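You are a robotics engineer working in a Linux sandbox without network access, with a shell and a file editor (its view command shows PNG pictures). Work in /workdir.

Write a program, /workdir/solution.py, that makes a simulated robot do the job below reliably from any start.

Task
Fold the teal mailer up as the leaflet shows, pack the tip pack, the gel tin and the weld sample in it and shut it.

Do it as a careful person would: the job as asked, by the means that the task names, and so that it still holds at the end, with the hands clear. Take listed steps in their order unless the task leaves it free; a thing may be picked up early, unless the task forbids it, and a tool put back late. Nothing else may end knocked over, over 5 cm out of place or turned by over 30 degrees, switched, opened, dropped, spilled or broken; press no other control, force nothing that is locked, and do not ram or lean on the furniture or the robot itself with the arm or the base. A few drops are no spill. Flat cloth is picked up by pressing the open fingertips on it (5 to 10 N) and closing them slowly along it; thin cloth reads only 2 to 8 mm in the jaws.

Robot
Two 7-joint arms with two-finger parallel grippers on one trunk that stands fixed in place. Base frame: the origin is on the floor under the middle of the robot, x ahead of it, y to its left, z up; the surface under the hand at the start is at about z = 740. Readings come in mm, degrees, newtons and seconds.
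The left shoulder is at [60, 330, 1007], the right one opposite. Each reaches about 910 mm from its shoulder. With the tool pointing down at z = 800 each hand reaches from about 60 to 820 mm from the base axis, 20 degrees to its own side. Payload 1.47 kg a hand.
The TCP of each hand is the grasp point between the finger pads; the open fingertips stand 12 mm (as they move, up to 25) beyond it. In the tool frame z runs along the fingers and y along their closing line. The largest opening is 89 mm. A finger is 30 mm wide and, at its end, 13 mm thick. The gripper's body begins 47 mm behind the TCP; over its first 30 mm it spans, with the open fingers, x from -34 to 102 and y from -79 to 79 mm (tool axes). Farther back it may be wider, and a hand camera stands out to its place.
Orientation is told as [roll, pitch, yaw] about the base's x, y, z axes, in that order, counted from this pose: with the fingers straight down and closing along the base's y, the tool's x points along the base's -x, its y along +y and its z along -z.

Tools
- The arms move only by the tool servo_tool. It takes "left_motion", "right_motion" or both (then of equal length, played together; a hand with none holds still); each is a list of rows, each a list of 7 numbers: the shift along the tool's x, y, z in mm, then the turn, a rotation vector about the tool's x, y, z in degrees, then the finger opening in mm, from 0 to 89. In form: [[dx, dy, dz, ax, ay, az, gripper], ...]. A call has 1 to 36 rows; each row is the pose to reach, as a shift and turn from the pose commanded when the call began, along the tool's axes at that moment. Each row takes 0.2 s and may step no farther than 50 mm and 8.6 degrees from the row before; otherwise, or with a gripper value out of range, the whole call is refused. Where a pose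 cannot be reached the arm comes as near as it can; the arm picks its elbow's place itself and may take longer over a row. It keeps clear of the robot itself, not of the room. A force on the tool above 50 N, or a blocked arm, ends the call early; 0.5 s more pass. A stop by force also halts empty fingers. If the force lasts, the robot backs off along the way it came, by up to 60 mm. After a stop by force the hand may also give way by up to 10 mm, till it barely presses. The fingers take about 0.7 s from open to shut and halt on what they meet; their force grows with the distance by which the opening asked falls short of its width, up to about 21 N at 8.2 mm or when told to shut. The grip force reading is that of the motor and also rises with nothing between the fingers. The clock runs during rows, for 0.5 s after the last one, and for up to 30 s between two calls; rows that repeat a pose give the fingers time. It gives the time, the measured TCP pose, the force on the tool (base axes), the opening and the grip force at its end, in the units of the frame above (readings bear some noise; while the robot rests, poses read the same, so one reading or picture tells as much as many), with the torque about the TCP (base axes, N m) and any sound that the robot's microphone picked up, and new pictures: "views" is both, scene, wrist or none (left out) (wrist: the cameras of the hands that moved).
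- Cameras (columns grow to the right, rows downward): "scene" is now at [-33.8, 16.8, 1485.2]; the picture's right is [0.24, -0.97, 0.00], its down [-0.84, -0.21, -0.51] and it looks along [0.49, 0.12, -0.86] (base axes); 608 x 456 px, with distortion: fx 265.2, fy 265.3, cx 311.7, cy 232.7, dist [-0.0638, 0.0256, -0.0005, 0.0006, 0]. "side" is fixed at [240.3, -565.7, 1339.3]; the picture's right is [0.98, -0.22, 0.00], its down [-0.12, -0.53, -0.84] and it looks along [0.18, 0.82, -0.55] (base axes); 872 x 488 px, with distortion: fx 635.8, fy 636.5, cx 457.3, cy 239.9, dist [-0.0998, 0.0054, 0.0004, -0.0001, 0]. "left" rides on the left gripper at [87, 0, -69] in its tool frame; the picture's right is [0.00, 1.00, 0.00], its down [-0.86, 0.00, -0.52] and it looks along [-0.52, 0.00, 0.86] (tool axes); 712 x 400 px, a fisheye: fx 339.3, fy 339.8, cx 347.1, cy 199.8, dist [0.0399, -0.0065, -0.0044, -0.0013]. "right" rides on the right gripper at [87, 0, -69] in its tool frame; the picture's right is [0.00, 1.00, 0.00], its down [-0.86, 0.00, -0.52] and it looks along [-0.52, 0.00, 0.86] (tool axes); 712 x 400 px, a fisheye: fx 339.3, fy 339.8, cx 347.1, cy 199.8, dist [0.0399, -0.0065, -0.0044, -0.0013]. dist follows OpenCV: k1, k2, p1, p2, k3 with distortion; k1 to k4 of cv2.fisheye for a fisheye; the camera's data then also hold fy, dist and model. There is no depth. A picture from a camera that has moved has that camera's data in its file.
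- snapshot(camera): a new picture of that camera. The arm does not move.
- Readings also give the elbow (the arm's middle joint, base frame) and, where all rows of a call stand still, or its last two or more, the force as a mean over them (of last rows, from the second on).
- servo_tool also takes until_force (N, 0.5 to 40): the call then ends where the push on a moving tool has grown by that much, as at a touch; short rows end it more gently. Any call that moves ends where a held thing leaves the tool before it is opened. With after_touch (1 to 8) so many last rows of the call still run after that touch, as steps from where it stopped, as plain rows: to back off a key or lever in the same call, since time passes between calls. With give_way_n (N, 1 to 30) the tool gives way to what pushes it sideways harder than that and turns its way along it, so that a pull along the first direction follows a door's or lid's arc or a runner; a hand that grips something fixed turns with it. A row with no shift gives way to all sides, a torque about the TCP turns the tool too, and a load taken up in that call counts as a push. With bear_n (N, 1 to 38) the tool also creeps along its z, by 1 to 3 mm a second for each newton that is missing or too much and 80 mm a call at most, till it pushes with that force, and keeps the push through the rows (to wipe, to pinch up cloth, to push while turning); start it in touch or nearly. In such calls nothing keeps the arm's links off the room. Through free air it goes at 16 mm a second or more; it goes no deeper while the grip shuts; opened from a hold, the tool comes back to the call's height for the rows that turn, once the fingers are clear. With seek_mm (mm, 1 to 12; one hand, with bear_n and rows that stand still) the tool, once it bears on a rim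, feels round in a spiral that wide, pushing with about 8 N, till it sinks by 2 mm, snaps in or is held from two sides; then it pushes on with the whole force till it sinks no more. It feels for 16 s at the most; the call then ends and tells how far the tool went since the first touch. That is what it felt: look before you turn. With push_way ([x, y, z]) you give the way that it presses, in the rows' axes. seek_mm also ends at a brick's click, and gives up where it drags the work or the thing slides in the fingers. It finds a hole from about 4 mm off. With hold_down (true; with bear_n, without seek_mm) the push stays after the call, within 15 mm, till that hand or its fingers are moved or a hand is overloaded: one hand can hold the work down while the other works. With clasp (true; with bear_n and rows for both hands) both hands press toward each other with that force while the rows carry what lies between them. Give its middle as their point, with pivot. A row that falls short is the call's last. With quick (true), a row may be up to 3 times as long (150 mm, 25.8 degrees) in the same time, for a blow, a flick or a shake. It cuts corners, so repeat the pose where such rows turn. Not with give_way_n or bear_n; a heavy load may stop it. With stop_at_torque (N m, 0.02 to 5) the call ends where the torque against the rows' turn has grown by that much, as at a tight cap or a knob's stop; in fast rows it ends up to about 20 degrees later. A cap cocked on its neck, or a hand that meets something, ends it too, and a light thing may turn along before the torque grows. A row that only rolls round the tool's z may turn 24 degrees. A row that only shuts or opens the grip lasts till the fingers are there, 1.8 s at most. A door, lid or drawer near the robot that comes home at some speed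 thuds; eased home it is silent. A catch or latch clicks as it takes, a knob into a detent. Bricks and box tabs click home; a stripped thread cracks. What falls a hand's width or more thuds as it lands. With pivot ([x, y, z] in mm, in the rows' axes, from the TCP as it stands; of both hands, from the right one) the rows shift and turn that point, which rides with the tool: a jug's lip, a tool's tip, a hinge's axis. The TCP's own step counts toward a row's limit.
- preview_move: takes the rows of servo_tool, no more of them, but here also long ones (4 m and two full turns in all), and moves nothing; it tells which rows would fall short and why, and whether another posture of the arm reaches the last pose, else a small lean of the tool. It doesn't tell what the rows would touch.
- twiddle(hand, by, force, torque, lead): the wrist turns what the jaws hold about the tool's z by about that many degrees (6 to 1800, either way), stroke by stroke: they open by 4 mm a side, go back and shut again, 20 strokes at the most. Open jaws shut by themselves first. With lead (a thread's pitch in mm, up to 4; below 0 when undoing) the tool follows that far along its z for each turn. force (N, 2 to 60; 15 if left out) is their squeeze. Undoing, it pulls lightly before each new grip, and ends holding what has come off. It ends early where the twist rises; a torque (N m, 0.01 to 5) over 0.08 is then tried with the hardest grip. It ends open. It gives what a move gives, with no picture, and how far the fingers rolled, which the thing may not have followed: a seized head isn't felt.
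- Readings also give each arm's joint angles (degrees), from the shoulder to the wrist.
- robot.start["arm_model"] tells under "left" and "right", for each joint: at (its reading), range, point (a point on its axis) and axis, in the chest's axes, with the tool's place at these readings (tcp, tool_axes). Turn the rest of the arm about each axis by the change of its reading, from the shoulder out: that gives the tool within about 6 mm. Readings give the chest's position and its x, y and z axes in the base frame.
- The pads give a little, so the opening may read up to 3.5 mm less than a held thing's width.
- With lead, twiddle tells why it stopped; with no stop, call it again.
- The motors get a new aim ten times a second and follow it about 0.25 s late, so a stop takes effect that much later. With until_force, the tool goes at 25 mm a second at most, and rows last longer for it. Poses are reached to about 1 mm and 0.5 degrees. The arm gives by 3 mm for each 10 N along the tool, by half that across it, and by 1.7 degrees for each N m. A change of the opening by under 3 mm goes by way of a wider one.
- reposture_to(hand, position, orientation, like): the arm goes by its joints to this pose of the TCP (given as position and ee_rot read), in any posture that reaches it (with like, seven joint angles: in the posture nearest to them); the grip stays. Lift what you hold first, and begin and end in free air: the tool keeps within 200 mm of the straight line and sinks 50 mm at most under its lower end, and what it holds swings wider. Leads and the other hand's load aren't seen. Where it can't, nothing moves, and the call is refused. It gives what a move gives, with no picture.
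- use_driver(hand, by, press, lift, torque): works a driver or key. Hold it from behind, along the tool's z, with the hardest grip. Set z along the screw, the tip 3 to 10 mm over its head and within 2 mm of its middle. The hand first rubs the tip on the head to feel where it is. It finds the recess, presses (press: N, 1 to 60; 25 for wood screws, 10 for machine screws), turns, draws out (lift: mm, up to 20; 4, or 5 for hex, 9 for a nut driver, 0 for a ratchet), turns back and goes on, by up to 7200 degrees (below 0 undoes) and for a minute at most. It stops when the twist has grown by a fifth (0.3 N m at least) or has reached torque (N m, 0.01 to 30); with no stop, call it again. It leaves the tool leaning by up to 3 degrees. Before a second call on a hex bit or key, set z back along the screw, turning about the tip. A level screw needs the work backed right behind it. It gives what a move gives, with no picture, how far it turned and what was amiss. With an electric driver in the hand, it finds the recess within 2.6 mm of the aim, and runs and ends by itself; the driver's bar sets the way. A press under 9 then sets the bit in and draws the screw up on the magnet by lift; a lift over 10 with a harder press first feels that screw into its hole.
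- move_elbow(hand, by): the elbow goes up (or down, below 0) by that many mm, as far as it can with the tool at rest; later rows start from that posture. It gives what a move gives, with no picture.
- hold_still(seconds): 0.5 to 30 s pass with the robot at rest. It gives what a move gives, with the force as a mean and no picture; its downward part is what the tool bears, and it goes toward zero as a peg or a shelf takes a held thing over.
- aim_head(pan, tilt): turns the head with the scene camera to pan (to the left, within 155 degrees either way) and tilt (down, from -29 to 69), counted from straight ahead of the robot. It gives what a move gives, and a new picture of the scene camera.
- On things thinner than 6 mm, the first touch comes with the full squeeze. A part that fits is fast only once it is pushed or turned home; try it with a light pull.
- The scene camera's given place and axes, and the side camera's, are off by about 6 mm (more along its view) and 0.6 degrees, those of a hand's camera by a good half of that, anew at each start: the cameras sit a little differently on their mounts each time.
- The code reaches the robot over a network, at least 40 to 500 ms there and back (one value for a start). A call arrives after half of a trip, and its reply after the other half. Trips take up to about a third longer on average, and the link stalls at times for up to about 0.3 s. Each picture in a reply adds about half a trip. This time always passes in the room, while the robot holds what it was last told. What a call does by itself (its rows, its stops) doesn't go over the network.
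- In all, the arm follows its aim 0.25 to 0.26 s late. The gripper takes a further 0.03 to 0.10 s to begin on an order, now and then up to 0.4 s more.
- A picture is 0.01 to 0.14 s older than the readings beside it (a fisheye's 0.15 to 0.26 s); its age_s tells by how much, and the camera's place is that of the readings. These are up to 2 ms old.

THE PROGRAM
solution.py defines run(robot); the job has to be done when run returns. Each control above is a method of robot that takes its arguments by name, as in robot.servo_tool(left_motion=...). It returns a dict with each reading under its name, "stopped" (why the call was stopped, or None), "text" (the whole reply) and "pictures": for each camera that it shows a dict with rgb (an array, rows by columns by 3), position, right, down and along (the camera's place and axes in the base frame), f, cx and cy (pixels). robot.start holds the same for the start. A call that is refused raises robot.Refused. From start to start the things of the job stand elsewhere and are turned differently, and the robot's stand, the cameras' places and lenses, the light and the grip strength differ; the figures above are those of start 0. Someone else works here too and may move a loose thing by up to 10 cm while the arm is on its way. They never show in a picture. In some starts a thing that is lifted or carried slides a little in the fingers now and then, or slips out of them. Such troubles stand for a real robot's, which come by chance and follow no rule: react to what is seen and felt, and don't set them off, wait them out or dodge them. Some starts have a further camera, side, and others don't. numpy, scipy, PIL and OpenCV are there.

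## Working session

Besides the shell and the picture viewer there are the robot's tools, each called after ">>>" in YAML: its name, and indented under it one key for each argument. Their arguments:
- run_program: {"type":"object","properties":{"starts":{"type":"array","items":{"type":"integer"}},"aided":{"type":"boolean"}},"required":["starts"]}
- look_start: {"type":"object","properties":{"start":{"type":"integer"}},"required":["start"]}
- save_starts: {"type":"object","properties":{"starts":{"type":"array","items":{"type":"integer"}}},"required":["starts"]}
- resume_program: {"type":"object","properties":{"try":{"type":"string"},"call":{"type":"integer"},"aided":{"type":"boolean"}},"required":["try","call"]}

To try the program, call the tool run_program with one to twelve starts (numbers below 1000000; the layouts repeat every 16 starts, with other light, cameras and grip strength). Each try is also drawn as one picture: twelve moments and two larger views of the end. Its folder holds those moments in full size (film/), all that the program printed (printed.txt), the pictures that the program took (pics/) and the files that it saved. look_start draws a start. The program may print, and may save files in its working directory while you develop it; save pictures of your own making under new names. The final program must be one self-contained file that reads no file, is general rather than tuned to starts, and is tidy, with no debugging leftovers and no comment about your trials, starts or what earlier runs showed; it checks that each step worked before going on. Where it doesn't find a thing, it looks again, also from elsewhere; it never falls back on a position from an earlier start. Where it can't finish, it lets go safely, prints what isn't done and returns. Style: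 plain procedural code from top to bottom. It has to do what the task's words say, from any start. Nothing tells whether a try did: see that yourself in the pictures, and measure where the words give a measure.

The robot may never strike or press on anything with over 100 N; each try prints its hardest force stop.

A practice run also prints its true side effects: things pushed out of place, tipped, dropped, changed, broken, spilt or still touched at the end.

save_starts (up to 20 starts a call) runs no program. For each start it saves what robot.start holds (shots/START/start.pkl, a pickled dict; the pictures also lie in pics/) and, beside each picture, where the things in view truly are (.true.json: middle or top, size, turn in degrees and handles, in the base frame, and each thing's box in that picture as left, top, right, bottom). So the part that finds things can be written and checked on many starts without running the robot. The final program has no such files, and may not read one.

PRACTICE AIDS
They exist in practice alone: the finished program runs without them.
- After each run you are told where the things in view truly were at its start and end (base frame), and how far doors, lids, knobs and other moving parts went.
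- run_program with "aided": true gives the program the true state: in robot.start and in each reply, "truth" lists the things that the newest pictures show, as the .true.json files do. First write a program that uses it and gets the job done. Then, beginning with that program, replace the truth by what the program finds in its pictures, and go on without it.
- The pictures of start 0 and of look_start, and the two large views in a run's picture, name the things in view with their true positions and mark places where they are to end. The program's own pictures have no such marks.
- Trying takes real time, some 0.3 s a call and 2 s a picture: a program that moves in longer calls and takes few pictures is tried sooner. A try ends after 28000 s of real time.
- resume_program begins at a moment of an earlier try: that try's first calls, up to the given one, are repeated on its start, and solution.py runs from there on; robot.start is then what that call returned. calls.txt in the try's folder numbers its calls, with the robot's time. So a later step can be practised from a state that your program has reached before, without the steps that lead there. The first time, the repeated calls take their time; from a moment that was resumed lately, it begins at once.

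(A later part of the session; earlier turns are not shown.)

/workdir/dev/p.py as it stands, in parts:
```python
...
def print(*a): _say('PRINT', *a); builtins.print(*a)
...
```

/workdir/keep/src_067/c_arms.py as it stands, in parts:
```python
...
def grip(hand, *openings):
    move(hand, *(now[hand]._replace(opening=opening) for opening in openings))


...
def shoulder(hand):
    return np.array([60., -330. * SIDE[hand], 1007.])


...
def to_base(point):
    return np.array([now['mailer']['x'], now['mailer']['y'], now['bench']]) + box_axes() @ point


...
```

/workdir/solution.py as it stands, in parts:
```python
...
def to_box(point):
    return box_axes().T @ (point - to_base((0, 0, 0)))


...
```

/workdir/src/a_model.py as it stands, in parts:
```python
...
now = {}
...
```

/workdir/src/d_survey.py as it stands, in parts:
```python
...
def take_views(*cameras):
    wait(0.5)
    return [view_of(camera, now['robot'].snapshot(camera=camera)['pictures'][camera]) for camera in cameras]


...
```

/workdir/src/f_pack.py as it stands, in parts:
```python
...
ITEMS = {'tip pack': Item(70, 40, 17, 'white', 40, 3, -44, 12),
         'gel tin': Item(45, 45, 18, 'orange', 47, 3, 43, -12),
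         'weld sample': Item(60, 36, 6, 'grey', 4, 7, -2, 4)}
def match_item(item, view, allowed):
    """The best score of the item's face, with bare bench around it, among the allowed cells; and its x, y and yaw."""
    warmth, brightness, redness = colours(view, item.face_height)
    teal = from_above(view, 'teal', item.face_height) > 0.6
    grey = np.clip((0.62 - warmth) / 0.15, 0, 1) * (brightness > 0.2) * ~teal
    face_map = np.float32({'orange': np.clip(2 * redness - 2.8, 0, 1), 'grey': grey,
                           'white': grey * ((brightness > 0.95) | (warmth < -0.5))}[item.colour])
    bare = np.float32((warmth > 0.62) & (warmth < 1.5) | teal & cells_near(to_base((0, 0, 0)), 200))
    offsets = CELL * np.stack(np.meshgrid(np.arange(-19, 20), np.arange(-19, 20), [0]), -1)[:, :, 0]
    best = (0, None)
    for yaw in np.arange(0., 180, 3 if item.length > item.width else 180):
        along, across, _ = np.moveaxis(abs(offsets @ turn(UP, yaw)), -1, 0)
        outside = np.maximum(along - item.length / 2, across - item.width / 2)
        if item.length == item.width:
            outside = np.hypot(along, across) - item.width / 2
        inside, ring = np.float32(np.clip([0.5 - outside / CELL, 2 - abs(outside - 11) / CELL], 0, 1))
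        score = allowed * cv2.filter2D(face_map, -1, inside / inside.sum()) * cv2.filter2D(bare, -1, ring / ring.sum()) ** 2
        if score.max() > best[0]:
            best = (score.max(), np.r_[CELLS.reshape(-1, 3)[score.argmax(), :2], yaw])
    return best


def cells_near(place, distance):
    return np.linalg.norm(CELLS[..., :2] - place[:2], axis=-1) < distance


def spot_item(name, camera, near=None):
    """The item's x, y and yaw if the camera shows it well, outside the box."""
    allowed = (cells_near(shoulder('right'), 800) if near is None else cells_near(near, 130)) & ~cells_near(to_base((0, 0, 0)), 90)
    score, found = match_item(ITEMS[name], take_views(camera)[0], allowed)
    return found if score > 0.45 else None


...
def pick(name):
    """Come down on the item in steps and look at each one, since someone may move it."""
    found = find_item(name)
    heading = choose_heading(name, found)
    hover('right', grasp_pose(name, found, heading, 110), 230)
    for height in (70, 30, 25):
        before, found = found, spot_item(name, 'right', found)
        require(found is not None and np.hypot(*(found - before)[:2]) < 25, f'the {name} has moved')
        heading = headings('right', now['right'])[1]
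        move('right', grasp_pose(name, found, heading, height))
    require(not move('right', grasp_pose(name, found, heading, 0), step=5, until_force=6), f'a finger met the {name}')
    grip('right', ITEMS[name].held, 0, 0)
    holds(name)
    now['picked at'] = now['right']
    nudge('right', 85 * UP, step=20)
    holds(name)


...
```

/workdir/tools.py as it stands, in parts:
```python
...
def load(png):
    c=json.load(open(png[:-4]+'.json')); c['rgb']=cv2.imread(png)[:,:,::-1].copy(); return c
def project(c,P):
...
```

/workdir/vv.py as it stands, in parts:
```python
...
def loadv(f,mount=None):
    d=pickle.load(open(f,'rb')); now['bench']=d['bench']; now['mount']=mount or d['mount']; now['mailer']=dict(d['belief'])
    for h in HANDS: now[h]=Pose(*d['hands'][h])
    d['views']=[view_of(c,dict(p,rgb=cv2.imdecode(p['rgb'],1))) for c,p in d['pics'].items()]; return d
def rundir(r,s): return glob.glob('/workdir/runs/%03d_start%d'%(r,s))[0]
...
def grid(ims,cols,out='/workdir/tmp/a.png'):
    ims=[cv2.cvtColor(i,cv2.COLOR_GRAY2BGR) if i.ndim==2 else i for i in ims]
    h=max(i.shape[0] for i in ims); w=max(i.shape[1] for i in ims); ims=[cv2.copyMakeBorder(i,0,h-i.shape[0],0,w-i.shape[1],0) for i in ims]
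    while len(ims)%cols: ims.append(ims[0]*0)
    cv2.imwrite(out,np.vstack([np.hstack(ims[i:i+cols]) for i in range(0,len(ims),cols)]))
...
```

```bash
cd /workdir && for s in 125 126; do W=140 ./lg2 67 $s "checkpoint fold_side_right" "checkpoint pack_weld" | grep -E "PRINT" ; done; python3 - <<'E'
from vv import *
for s in (114,):
    for f in sorted(glob.glob(rundir(67,s)+'/v*.pkl'))[-14:]:
        d=pickle.load(open(f,'rb')); now['bench']=d['bench']; now['mailer']=d['belief']
        print(f[-30:], {n:to_box(np.array(d['truth'][n]['centre'],float)).round() for n in ITEMS if n in d['truth']})
E
W=200 ./lg2 67 114 "checkpoint fold_wing_left" "ZZZ" | cut -c1-170 | tail -42
```

```text
PRINT Trouble with packing the tip pack:the tip pack is not in the fingers.
PRINT Trouble with packing the gel tin:the gel tin is not in the fingers.
PRINT Trouble with packing the tip pack:the tip pack is not in the fingers.
/v1202_spot_item-spot_item.pkl {'tip pack': array([-44.,   3.,  11.]), 'gel tin': array([40.,  1., 12.]), 'weld sample': array([417.,   5.,   9.])}
start114/v1216_lay_in-pack.pkl {'tip pack': array([-44.,   3.,  11.]), 'gel tin': array([40.,  1., 12.]), 'weld sample': array([249.,  -8.,  91.])}
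7_start114/v1221_look-look.pkl {'tip pack': array([-44.,   3.,  11.]), 'gel tin': array([40.,  0., 12.]), 'weld sample': array([-2.,  1., 95.])}
114/v1234_has_arrived-pack.pkl {'tip pack': array([-44.,   2.,  11.]), 'gel tin': array([41.,  0., 12.]), 'weld sample': array([-1.,  1., 12.])}
7_start114/v1261_look-look.pkl {'tip pack': array([-44.,   3.,  11.]), 'gel tin': array([41.,  1., 12.]), 'weld sample': array([-1.,  2., 12.])}
7_start114/v1273_look-look.pkl {'tip pack': array([-45.,   2.,  11.]), 'gel tin': array([40., -0., 12.]), 'weld sample': array([-2.,  2., 12.])}
7_start114/v1292_look-look.pkl {'tip pack': array([-46.,   4.,  11.]), 'gel tin': array([39.,  2., 12.]), 'weld sample': array([-3.,  3., 12.])}
7_start114/v1324_look-look.pkl {'tip pack': array([-44.,   3.,  11.]), 'gel tin': array([41., -0., 12.]), 'weld sample': array([-1.,  2., 12.])}
7_start114/v1337_look-look.pkl {'tip pack': array([-46.,   1.,  11.]), 'gel tin': array([39., -2., 12.]), 'weld sample': array([-2.,  0., 12.])}
7_start114/v1356_look-look.pkl {'tip pack': array([-43.,   3.,  11.]), 'gel tin': array([42., -1., 12.]), 'weld sample': array([-0.,  2., 12.])}
7_start114/v1391_look-look.pkl {'tip pack': array([-44.,   3.,  11.]), 'gel tin': array([42., -1., 12.]), 'weld sample': array([-1.,  2., 12.])}
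7_start114/v1403_look-look.pkl {'tip pack': array([-44.,   4.,  11.]), 'gel tin': array([41., -0., 12.]), 'weld sample': array([-1.,  1., 12.])}
7_start114/v1437_look-look.pkl {'tip pack': array([-45.,  -0.,  11.]), 'gel tin': array([41., -4., 12.]), 'weld sample': array([-1., -2., 12.])}
7_start114/v1473_look-look.pkl {'tip pack': array([-47.,   0.,  11.]), 'gel tin': array([39., -4., 12.]), 'weld sample': array([-2., -2., 12.])}
== checkpoint fold_wing_L 1361.1 real 2339 err [1.4 0.8 -0.2] {L fr ear:-9, L bk ear:-11, R fr ear:-8, R bk ear:-9, R outer:-9, R top:-10, R inner:7}
 posture L [17 -27 -29 120 -13 84 82]
 posture R [-115 28 146 120 -15 84 126]
 posture R [-52 22 110 136 -26 29 -88]
 posture L [-65 44 72 106 -16 75 -5]
 look look<look err [0.4 0.7 0.4] {L fr ear:-9, L bk ear:-10, R fr ear:-8, R bk ear:-9, R outer:-8, R top:-10, R inner:7} mis 0.07 {bk:86, lid:1, tuck flap:0} 8s
1401 shut_lid l [-16 84 31] F [-1 -2 5] g 89.5 e2.1 
1403 shut_lid l [-15 68 31] F [0 3 1] g 89.1 e1.0 
 look look<look err [-0. 0.9 0.1] {L fr ear:-9, L bk ear:-11, R fr ear:-8, R bk ear:-9, R outer:-6, R top:-10, R inner:7} mis 0.03 {bk:86, lid:1, tuck flap:0} 4s
 posture R [-41 23 93 132 -8 9 -22]
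1415 crease_tuck<shut_lid r [43 55 189] F [0 0 1] g 40.0 e1.5 
1417 crease_tuck<shut_lid r [43 56 189] F [-1 0 2] g 2.7 gf18 e1.5 lid:1 
1422 crease_tuck<shut_lid r [43 25 160] F [2 -1 3] g 3.2 gf18 e1.7 tuck flap:90 
1428 crease_tuck<shut_lid r [99 -14 211] F [0 0 -1] g 30.0 e3.6 
 posture R [29 36 39 71 -14 66 -10]
1437 bend_tuck_in<shut_lid l [-15 64 31] F [0 3 3] g 89.5 e1.4 x:378, y:258 
 look look<look err [-1.9 -0.8 0.1] {L fr ear:-9, L bk ear:-11, R fr ear:-8, R bk ear:-9, R top:-10, R inner:7} mis 0.02 {bk:84, lid:5, tuck flap:51} 3s
1443 bend_tuck_in<shut_lid r [0 43 195] F [0 -1 0] g 32.1 e0.7 tuck flap:51 
1447 bend_tuck_in<shut_lid r [0 -4 129] F [0 -2 6] g 34.0 gf3 e4.7 bk:91, lid:28, tuck flap:106 
1449 steer_tuck_down<shut_lid r [-1 -13 117] F [1 -2 6] g 34.5 gf4 e5.7 lid:38, tuck flap:109 
1450 steer_tuck_down<shut_lid r [-1 -16 104] F [0 -2 4] g 33.2 gf2 e5.0 lid:47, tuck flap:118 
1452 steer_tuck_down<shut_lid r [-1 -21 92] F [1 -4 6] g 34.3 gf4 e4.9 lid:56 
1453 steer_tuck_down<shut_lid r [-1 -26 81] F [1 -4 4] g 34.3 gf5 e4.9 lid:67, tuck flap:115, x:380 
1455 shut_lid r [0 -42 79] F [0 1 3] g 58.2 e0.5 lid:75, tuck flap:100, x:376 
1457 shut_lid r [1 -54 68] F [0 2 2] g 70.8 e1.4 lid:86, tuck flap:93, x:373 
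1458 bear<shut_lid r [0 -55 67] F [0 0 3] g 70.8 e1.4 lid:87 
1459 bear<shut_lid r [0 -55 63] F [0 1 0] g 70.3 e1.4 lid:91, tuck flap:88 
1460 bear<shut_lid r [0 -55 62] F [1 0 4] g 70.7 e4.4 
1461 bear<shut_lid r [-1 -54 60] F [3 1 8] g 72.1 gf3 e6.1 
1465 shut_lid r [1 -55 75] F [-1 0 -1] g 70.4 e0.9 
1466 shut_lid r [1 -55 197] F [0 -1 0] g 70.4 e2.8 
1468 shut_lid l [-80 128 137] F [-1 0 0] g 88.5 e3.1 
 look look<look err [0.3 -0.2 1. ] {L fr ear:-9, L bk ear:-9, R fr ear:-8, R bk ear:-9, R top:-11, R inner:7} mis 0.00 {lid:90} 1s
== checkpoint shut_lid 1476.9 real 2518 err [0.3 -0.2 1. ] {L fr ear:-9, L bk ear:-9, R fr ear:-8, R bk ear:-9, R top:-11, R inner:7}
PRINT The mailer is folded, packed and shut.
 posture L [18 -26 -30 120 -13 84 82]
 posture R [-115 28 146 120 -15 84 126]
```

```bash
cd /workdir && python3 - <<'E'
from vv import *
R=pickle.load(open('/workdir/tmp/R.pkl','rb'))
L=sorted([r for r in R if r[2]==2],key=lambda r:-r[4])[:14]
for r in L: print(r[:2],round(r[3],2),round(r[4],2),r[8:])
ims=[];seen=set()
for r in L:
    k=r[8][:12]
    if k in seen or len(ims)>3: continue
    seen.add(k); d=loadv(glob.glob('/workdir/runs/'+r[8]+'*')[0]); v=d['views'][0]
    im=np.ascontiguousarray(v['rgb'][:,:,::-1]); p=project(v,np.array([*r[9],746.])); cv2.circle(im,tuple(int(x) for x in p),12,(255,0,255),2); ims.append(im)
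grid(ims,2)
E
```

```text
('weld sample', 'close') 0.91 0.5 ('066_start96/v0953_spo', array([ 705., -111.]))
('weld sample', 'close') 0.93 0.45 ('066_start99/v1138_spo', array([ 561., -180.]))
('weld sample', 'close') 0.94 0.43 ('066_start96/v0949_spo', array([ 708., -111.]))
('weld sample', 'close') 0.93 0.41 ('066_start99/v1120_spo', array([588., -96.]))
('weld sample', 'close') 0.92 0.4 ('066_start108/v1455_sp', array([ 657., -255.]))
('weld sample', 'close') 0.91 0.39 ('066_start111/v1198_sp', array([552., -36.]))
('weld sample', 'close') 0.91 0.38 ('066_start102/v1206_sp', array([564., -24.]))
('weld sample', 'scene') 0.93 0.38 ('067_start126/v1097_sp', array([717.,  39.]))
('weld sample', 'close') 0.94 0.38 ('066_start109/v1212_sp', array([150., -84.]))
('weld sample', 'scene') 0.92 0.38 ('067_start126/v1159_sp', array([717.,  39.]))
('weld sample', 'close') 0.93 0.38 ('067_start124/v1458_sp', array([ 660., -246.]))
('weld sample', 'scene') 0.91 0.38 ('067_start120/v1078_sp', array([729.,  99.]))
('weld sample', 'scene') 0.92 0.38 ('065_start94/v1002_fin', array([714.,  42.]))
('weld sample', 'scene') 0.92 0.38 ('067_start120/v1013_sp', array([729.,  99.]))
```

View /workdir/tmp/a.png

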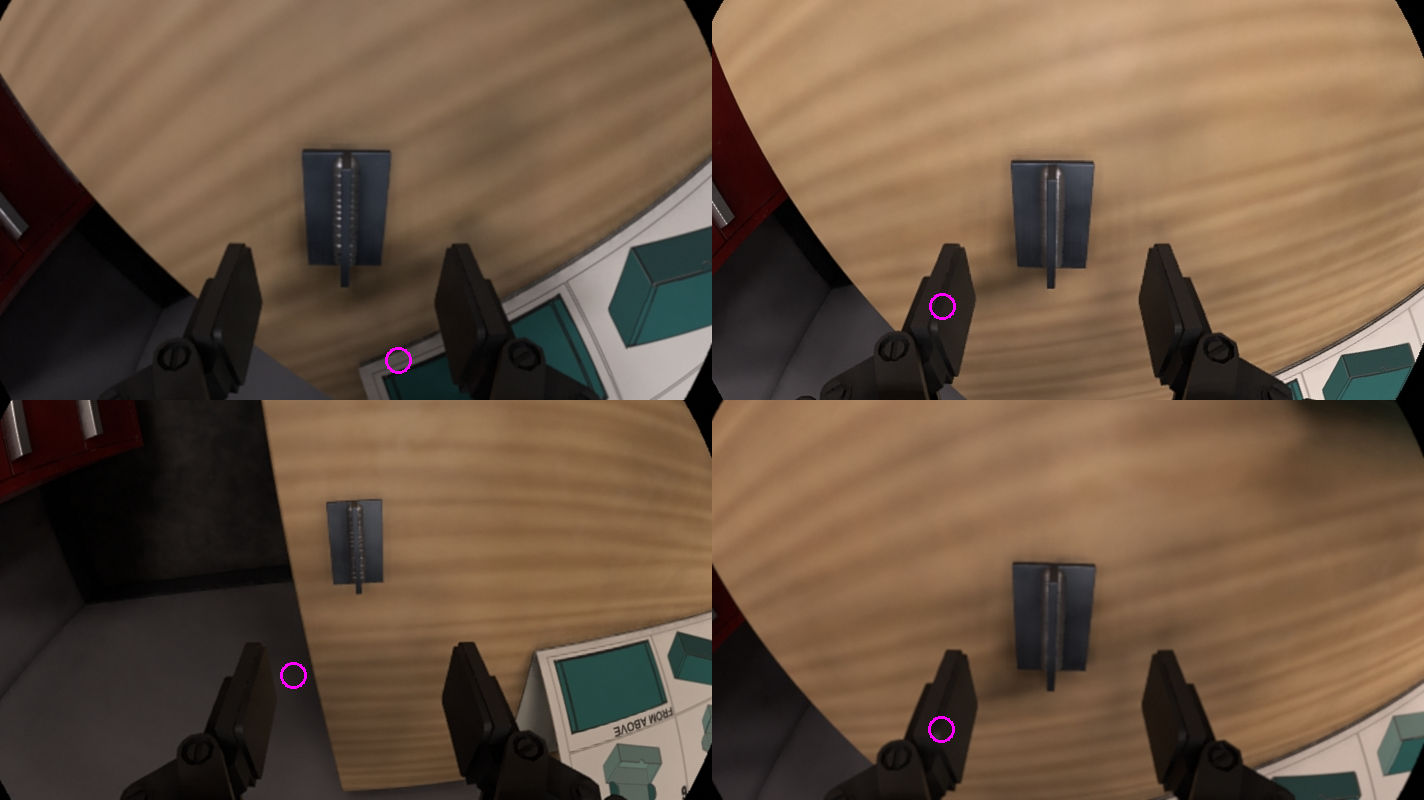

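```bash
cd /workdir && python3 - <<'E'
p='src/f_pack.py'; s=open(p).read()
def sub(a,b):
    global s
    assert s.count(a)==1,a
    s=s.replace(a,b)
sub("""    face_map = np.float32({'orange': np.clip(2 * redness - 2.8, 0, 1), 'grey': grey,
                           'white': grey * ((brightness > 0.95) | (warmth < -0.5))}[item.colour])
""","""    white = grey * ((brightness > 0.95) | (warmth < -0.5))
    orange = np.clip(2 * redness - 1.8, 0, 1) * np.clip(2 * warmth - 3.4, 0, 1)
    face_map = np.float32({'orange': orange, 'grey': grey, 'white': white}[item.colour])
""")
sub('''    """The item's x, y and yaw if the camera shows it well, outside the box."""
    allowed = (cells_near(shoulder('right'), 800) if near is None else cells_near(near, 130)) & ~cells_near(to_base((0, 0, 0)), 90)
    score, found = match_item(ITEMS[name], take_views(camera)[0], allowed)
    return found if score > 0.45 else None
''','''    """The item's x, y and yaw if the camera shows it outside the box. Near its last place a fainter match will do."""
    region, least = (cells_near(shoulder('right'), 800), 0.45) if near is None else (cells_near(near, 45), 0.15)
    score, found = match_item(ITEMS[name], take_views(camera)[0], region & ~cells_near(to_base((0, 0, 0)), 90))
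    return found if score > least else None
''')
sub("grip('right', ITEMS[name].held, 0, 0)","grip('right', 0, 0)")
open(p,'w').write(s)
E
cat src/a_model.py src/c_arms.py
```

```text
"""Fold the teal mailer, pack the three samples into it and shut it.

Lengths are in mm and angles in degrees. The mailer's frame stands on the bench under the middle
of the base panel: u runs to its right, v from the front wall toward the lid, z up.
"""
import re
from collections import namedtuple
from contextlib import suppress

import cv2
import numpy as np
from scipy.optimize import least_squares
from scipy.spatial.transform import Rotation

UP = np.array([0., 0., 1.])
FRONT = np.array([0., -1., 0.])
HANDS = ('left', 'right')
SIDE = {'left': -1, 'right': 1}
OTHER = {'left': 'right', 'right': 'left'}
CARD = 2.7

# What the program knows at the moment: the last reply, the commanded pose of each hand
# (TCP, axes, opening), the mailer's pose and fold angles, and the cameras' mount errors.
now = {}


class Failed(Exception):
    """A step that cannot be finished."""


class OutOfReach(Failed):
    """A move that the arm could not follow to its end."""


def require(good, trouble):
    if not good:
        raise Failed(trouble)


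# ---------------------------------------------------------------- geometry

def turn(axis, angle):
    x, y, z = np.asarray(axis, float) / np.linalg.norm(axis)
    cross = np.array([[0, -z, y], [z, 0, -x], [-y, x, 0]])
    return np.eye(3) + np.sin(np.radians(angle)) * cross + (1 - np.cos(np.radians(angle))) * cross @ cross


def wrap(angle):
    return (angle + 180) % 360 - 180


def bearing(vector):
    return np.degrees(np.arctan2(vector[1], vector[0]))


def polar(hinge, flat, angle, radius):
    """The point at this radius from a hinge, raised by the angle from the direction `flat`."""
    a = np.radians(angle)
    return np.asarray(hinge, float) + radius * (np.cos(a) * np.asarray(flat, float) + np.sin(a) * UP)


def mirrored(half):
    return half + [(-u, v) for u, v in half[::-1] if u]


def blank_panels():
    """name: (parent, direction away from the hinge, hinge's distance, outline), parents first.

    The base has a hinge too: the lid's weight can tip it up about the back crease.
    """
    panels = {
        'base': (None, (0, -1, 0), -51.5, mirrored([(93.2, -51.5), (93.2, 51.5)])),
        'front wall': ('base', (0, -1, 0), 51.5,
                       mirrored([(90, -51.5), (90, -109.5), (10, -109.5), (7, -102.5), (0, -99.5)])),
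        'back wall': ('base', (0, 1, 0), 51.5, mirrored([(90, 51.5), (90, 109.4)])),
        'lid': ('back wall', (0, 1, 0), 109.4, mirrored([(82, 109.4), (82, 209)])),
        'tuck flap': ('lid', (0, 1, 0), 209, mirrored([(78, 209), (78, 242), (73, 255), (60, 260)]))}
    ear = np.array([(90, 55), (138, 55), (138, 92), (112, 106), (90, 107)])
    for side, s in SIDE.items():
        for name, parent, hinge, outline in (
                ('front ear', 'front wall', 90, ear * [1, -1]),
                ('back ear', 'back wall', 90, ear),
                ('outer wall', 'base', 93.2, [(93.2, -52), (151, -52), (151, 52), (93.2, 52)]),
                ('wall top', f'{side} outer wall', 151, [(151, -50), (158, -50), (158, 50), (151, 50)]),
                ('inner wall', f'{side} wall top', 158, [(158, -48.5), (215, -45.5), (215, 45.5), (158, 48.5)]),
                ('lid wing', 'lid', 82, [(82, 110), (100, 117), (113, 129), (131.5, 153), (131.5, 185), (82, 202)])):
            panels[f'{side} {name}'] = (parent, (s, 0, 0), hinge, np.array(outline) * [s, 1])
    return panels


PANELS = blank_panels()


def edge_samples(spacing=5.):
    """Points along all panels' edges in the flat blank: panel number, place, outward direction."""
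    owner, places, outward = [], [], []
    for number, (_, _, _, outline) in enumerate(PANELS.values()):
        corners = np.column_stack([outline, np.zeros(len(outline))])
        sense = np.sign(cv2.contourArea(np.float32(outline), True))
        for a, b in zip(corners, np.roll(corners, -1, 0)):
            length = np.linalg.norm(b - a)
            for t in np.arange(spacing / 2, length - 1, spacing):
                owner.append(number)
                places.append(a + (b - a) * t / length)
                outward.append(sense * np.cross(b - a, UP) / length)
    return np.array(owner), np.array(places), np.array(outward)


def panel_map():
    """The flat blank as a picture of panel numbers, one pixel to the mm, with its origin at (300, 300)."""
    picture = np.full((600, 600), 255, np.uint8)
    for number, (_, _, _, outline) in enumerate(PANELS.values()):
        cv2.fillPoly(picture, [np.int32(np.round(outline)) + 300], number)
    return picture


EDGE_OWNER, EDGE_PLACE, EDGE_OUT = edge_samples()
PANEL_MAP = panel_map()
EDGE_CUT = PANEL_MAP[tuple(np.int32(EDGE_PLACE + 2 * EDGE_OUT + 300.5).T[1::-1])] == 255


def panel_frames(state):
    """For each panel, the axes and origin that take it from the flat blank to the base frame."""
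    frames = {None: (turn(UP, state['yaw']), np.array([state['x'], state['y'], now['bench'] + CARD / 2]))}
    for name, (parent, away, hinge, _) in PANELS.items():
        axes, origin = frames[parent]
        fold, pivot = turn((away[1], -away[0], 0), state[name]), np.array(away) * hinge
        frames[name] = (axes @ fold, origin + axes @ (pivot - fold @ pivot))
    return [np.array(part[1:]) for part in zip(*frames.values())]


def on_panel(name, u, v):
    """Where a place of the flat blank now is, in the mailer's frame."""
    axes, origin = (part[list(PANELS).index(name)] for part in panel_frames(now['mailer']))
    return to_box(origin + axes @ [u, v, 0])


def folded_edges(frames, samples=slice(None)):
    """The edge samples in the base frame: places, outward directions and their panels' normals."""
    axes, origins = (part[EDGE_OWNER[samples]] for part in frames)
    return (np.einsum('nij,nj->ni', axes, EDGE_PLACE[samples]) + origins,
            np.einsum('nij,nj->ni', axes, EDGE_OUT[samples]), axes[:, :, 2])


# ---------------------------------------------------------------- arms

Pose = namedtuple('Pose', 'tcp axes opening')
FINGERS_DOWN = np.diag([-1., 1., -1.])


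def note(reply):
    now['reply'] = reply
    now['clicks'] += len(re.findall('heard.*click', reply['text']))
    return reply


def wait(seconds):
    note(now['robot'].hold_still(seconds=seconds))


def measured(hand):
    turned = Rotation.from_euler('xyz', now['reply'][hand + '_ee_rot'], degrees=True).as_matrix()
    return Pose(np.array(now['reply'][hand + '_position']), turned @ FINGERS_DOWN, now[hand].opening)


def force_on(hand):
    """The force on the tool in the mailer's axes."""
    return box_axes().T @ now['reply'][hand + '_contact_force']


def gap(hand):
    return now['reply'][hand + '_grip_width']


def turn_between(a, b):
    return Rotation.from_matrix(a.axes.T @ b.axes).as_rotvec(degrees=True)


def play(ways, step=40., spin=8., **options):
    """Take the hands through their lists of poses together, in rows of at most step mm and spin degrees."""
    rows = {hand: [now[hand]] for hand in ways}
    for goals in zip(*ways.values()):
        legs = [(rows[hand][-1], goal) for hand, goal in zip(ways, goals)]
        count = max(max(np.linalg.norm(b.tcp - a.tcp) / step, np.linalg.norm(turn_between(a, b)) / spin) for a, b in legs)
        count = max(1, int(np.ceil(count - 1e-6)))
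        for hand, (a, b) in zip(ways, legs):
            for t in np.arange(1, count + 1) / count:
                turned = Rotation.from_rotvec(t * turn_between(a, b), degrees=True).as_matrix()
                rows[hand].append(Pose(a.tcp + t * (b.tcp - a.tcp), a.axes @ turned, a.opening + t * (b.opening - a.opening)))
    for first in range(1, len(rows[hand]), 36):
        parts = {hand: rows[hand][first:first + 36] for hand in ways}
        motions = {hand + '_motion': [[*(now[hand].axes.T @ (row.tcp - now[hand].tcp)).tolist(),
                                       *turn_between(now[hand], row).tolist(), float(np.clip(row.opening, 0, 89))]
                                      for row in part] for hand, part in parts.items()}
        reply = note(now['robot'].servo_tool(**motions, **options))
        stop, short = reply['stopped'], 'out of reach' in reply['text']
        for hand, part in parts.items():
            now[hand] = part[-1]
            if stop or short:
                now[hand] = measured(hand)
                miss = np.linalg.norm(now[hand].tcp - part[-1].tcp) + np.linalg.norm(turn_between(now[hand], part[-1]))
                if not stop and miss > 12:
                    raise OutOfReach(f'the {hand} hand cannot reach its place')
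        if stop and 'held thing' in stop:
            row = int(re.search(r'row (\d+)', stop).group(1))
            return play({hand: rows[hand][min(first + row, len(rows[hand]) - 1):] for hand in ways}, 48, 8.4, **options)
        if stop:
            require('as much as was asked' in stop, stop)
            return True
    return False


def move(hand, *poses, **options):
    """Move one hand through the poses; tells whether an `until_force` touch ended the move."""
    return play({hand: poses}, **options)


def grip(hand, *openings):
    move(hand, *(now[hand]._replace(opening=opening) for opening in openings))


def shifted(pose, shift, opening=None):
    """The pose moved along the mailer's axes."""
    return Pose(pose.tcp + box_axes() @ shift, pose.axes, pose.opening if opening is None else opening)


def nudge(hand, *shifts, **options):
    return move(hand, *(shifted(now[hand], shift) for shift in shifts), **options)


def settle(hand):
    """Take out what the arm misses of its commanded place."""
    goal = now[hand].tcp
    for _ in range(3):
        miss = goal - measured(hand).tcp
        if np.linalg.norm(miss) < 0.6:
            break
        move(hand, now[hand]._replace(tcp=now[hand].tcp + miss))


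def bear(hand, force, tolerance=2.):
    """Lower or raise the hand till it presses down with this force."""
    stiffness = 3.5
    for _ in range(5):
        before = force_on(hand)[2]
        if abs(force - before) < tolerance:
            break
        sink = np.clip((force - before) / stiffness, -5, 4)
        nudge(hand, (0, 0, -sink))
        if min(before, force_on(hand)[2]) > 2 and abs(sink) > 0.8:
            stiffness = np.clip((force_on(hand)[2] - before) / sink, 1.2, 6)


def shoulder(hand):
    return np.array([60., -330. * SIDE[hand], 1007.])


def upright(heading):
    """Fingers down, with the camera's side toward this bearing."""
    return turn(UP, heading + 180) @ FINGERS_DOWN


def tilt_to(fingers):
    """The shortest turn from straight down to this direction."""
    axis = np.cross(-UP, fingers) + [1e-12, 0, 0]
    return turn(axis, np.degrees(np.arctan2(np.linalg.norm(axis), -fingers[2])))


def headings(hand, pose):
    """Bearings of the wrist from the shoulder and of the camera's side, at most half a turn apart."""
    arm = bearing(pose.tcp - 247 * pose.axes[:, 2] - shoulder(hand))
    return arm, arm + wrap(bearing(tilt_to(pose.axes[:, 2]).T @ pose.axes[:, 0]) - arm)


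def raised(pose, height):
    return pose._replace(tcp=np.maximum(pose.tcp, [-np.inf, -np.inf, now['bench'] + height]))


def travel(hand, goal, over=0.):
    """Go up to a height over the bench, across and down, turning the way that the wrist allows."""
    a, b = raised(now[hand], over), raised(goal, over)
    first, last = headings(hand, a)[1], headings(hand, b)[1]
    way = []
    for t in np.linspace(0, 1, int(abs(last - first) // 45) + 2)[1:-1]:
        axes = tilt_to((1 - t) * a.axes[:, 2] + t * b.axes[:, 2]) @ upright(first + t * (last - first))
        way.append(Pose(a.tcp + t * (b.tcp - a.tcp), axes, a.opening + t * (b.opening - a.opening)))
    move(hand, a, *way, b, goal)


def arm_at(hand, joints):
    """The TCP, the tool's axes and the joints' places at these joint angles."""
    start = now['robot'].start
    model, axes, origin, places = now['arms'][hand], np.transpose(start['chest axes']), np.array(start['chest position']), []
    for axis, point, reading, angle in zip(model['axis'], model['point'], model['at'], joints):
        places.append(origin + axes @ point)
        axes = axes @ turn(axis, angle - reading)
        origin = places[-1] - axes @ point
    return origin + axes @ model['tcp'], axes @ np.transpose(model['tool_axes']), places


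def joints_for(hand, pose, elbow):
    """Joint angles that reach the pose with the elbow up and swung outward by `elbow` degrees.

    The shoulder can take each posture in two ways; the right arm gets the one that lets it stretch out.
    """
    def misfit(joints):
        tcp, axes, places = arm_at(hand, joints)
        reach, upper_arm = places[5] - places[0], places[3] - places[0]
        side = np.cross(UP, reach)
        swing = np.degrees(np.arctan2(upper_arm @ side, upper_arm @ np.cross(reach, side) / np.linalg.norm(reach)))
        return np.r_[tcp - pose.tcp, 3 * turn_between(pose, Pose(tcp, axes, 0)), 0.1 * (swing + SIDE[hand] * elbow)]

    arm, camera = headings(hand, pose)
    low, high = np.transpose(now['arms'][hand]['range'])
    guess = np.clip([SIDE[hand] * arm, 15, 0, 120, 0, 45, SIDE[hand] * (arm - camera)], low + 3, high - 3)
    joints = least_squares(misfit, guess, bounds=(low + 2, high - 2), max_nfev=40).x
    twin = np.r_[wrap(joints[0] + 180), -joints[1], wrap(joints[2] + 180), joints[3:]]
    if hand == 'right':
        return joints if joints[1] > 0 else twin
    return min(joints, twin, key=lambda option: max(abs(option[0]), abs(option[2])))


def hover(hand, goal, over=290., elbow=None):
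    """Rise, swing the arm into a good posture above the goal and come down to it."""
    elbow = {'left': 5, 'right': 25}[hand] if elbow is None else elbow
    start, above = raised(now[hand], over), raised(goal, over)
    try:
        move(hand, start, start._replace(opening=goal.opening))
    except OutOfReach:
        nearer = start.tcp + 100 * turn(UP, bearing(shoulder(hand) - start.tcp))[:, 0]
        move(hand, Pose(nearer, start.axes, goal.opening))
    try:
        note(now['robot'].reposture_to(
            hand=hand, position=above.tcp.tolist(), like=joints_for(hand, above, elbow).tolist(),
            orientation=Rotation.from_matrix(above.axes @ FINGERS_DOWN).as_euler('xyz', degrees=True).tolist()))
        now[hand] = measured(hand)
        require(not now['reply']['stopped'], now['reply']['stopped'])
    except now['robot'].Refused:
        pass
    travel(hand, goal, over)


def park(*hands):
    """Put the hands high up at their own sides, with their cameras looking across the bench."""
    for hand in hands:
        place = np.array([400., 130. - 330. * SIDE[hand], now['bench'] + 340])
        if np.linalg.norm(now[hand].tcp - place) > 5:
            hover(hand, Pose(place, upright(-90 * SIDE[hand]), 89), elbow=20)


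# ---------------------------------------------------------------- poses in the mailer's frame

def box_axes():
    return turn(UP, now['mailer']['yaw'])


def to_base(point):
    return np.array([now['mailer']['x'], now['mailer']['y'], now['bench']]) + box_axes() @ point


def to_box(point):
    return box_axes().T @ (point - to_base((0, 0, 0)))


def leaning(toward_u, toward_v, camera):
    """Tool axes with the wrist leaning by these angles and the camera on the given side."""
    z = -np.array([np.tan(np.radians(toward_u)), np.tan(np.radians(toward_v)), 1])
    z /= np.linalg.norm(z)
    y = np.cross(z, camera)
    y /= np.linalg.norm(y)
    return box_axes() @ np.column_stack([np.cross(y, z), y, z])


def tip_reach(opening):
    """How far the fingertips stand beyond the TCP."""
    return np.sqrt(55 ** 2 - (opening / 2 - 8.1) ** 2) - 29.7


def tips_at(point, axes, opening=0., offset=(0, 0, 0)):
    """The pose that puts the middle of the fingertips, or a place offset from it in tool axes, at the point."""
    return Pose(to_base(point) - axes @ np.add(offset, [0, 0, tip_reach(opening)]), axes, opening)


def pad_at(point, axes, opening, side, along=0.):
    """The pose that puts the pad's end of the finger on the given side at the point."""
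    return tips_at(point, axes, opening, (along, np.sign(axes[:, 1] @ box_axes() @ side) * opening / 2, 0))


def push_at(point, axes, way):
    """The pose in which the shut fingertips, pushing along `way`, touch a panel whose middle plane is at the point."""
    x, y, _ = abs(axes.T @ box_axes() @ way)
    return tips_at(point - np.multiply(way, 15 * x + 7 * y + CARD / 2), axes)


def face(hinge, flat, angle, radius):
    """A point on the outer face of a panel that is folded up by the angle."""
    return polar(polar(hinge, flat, angle, radius), flat, angle - 90, CARD / 2)
```

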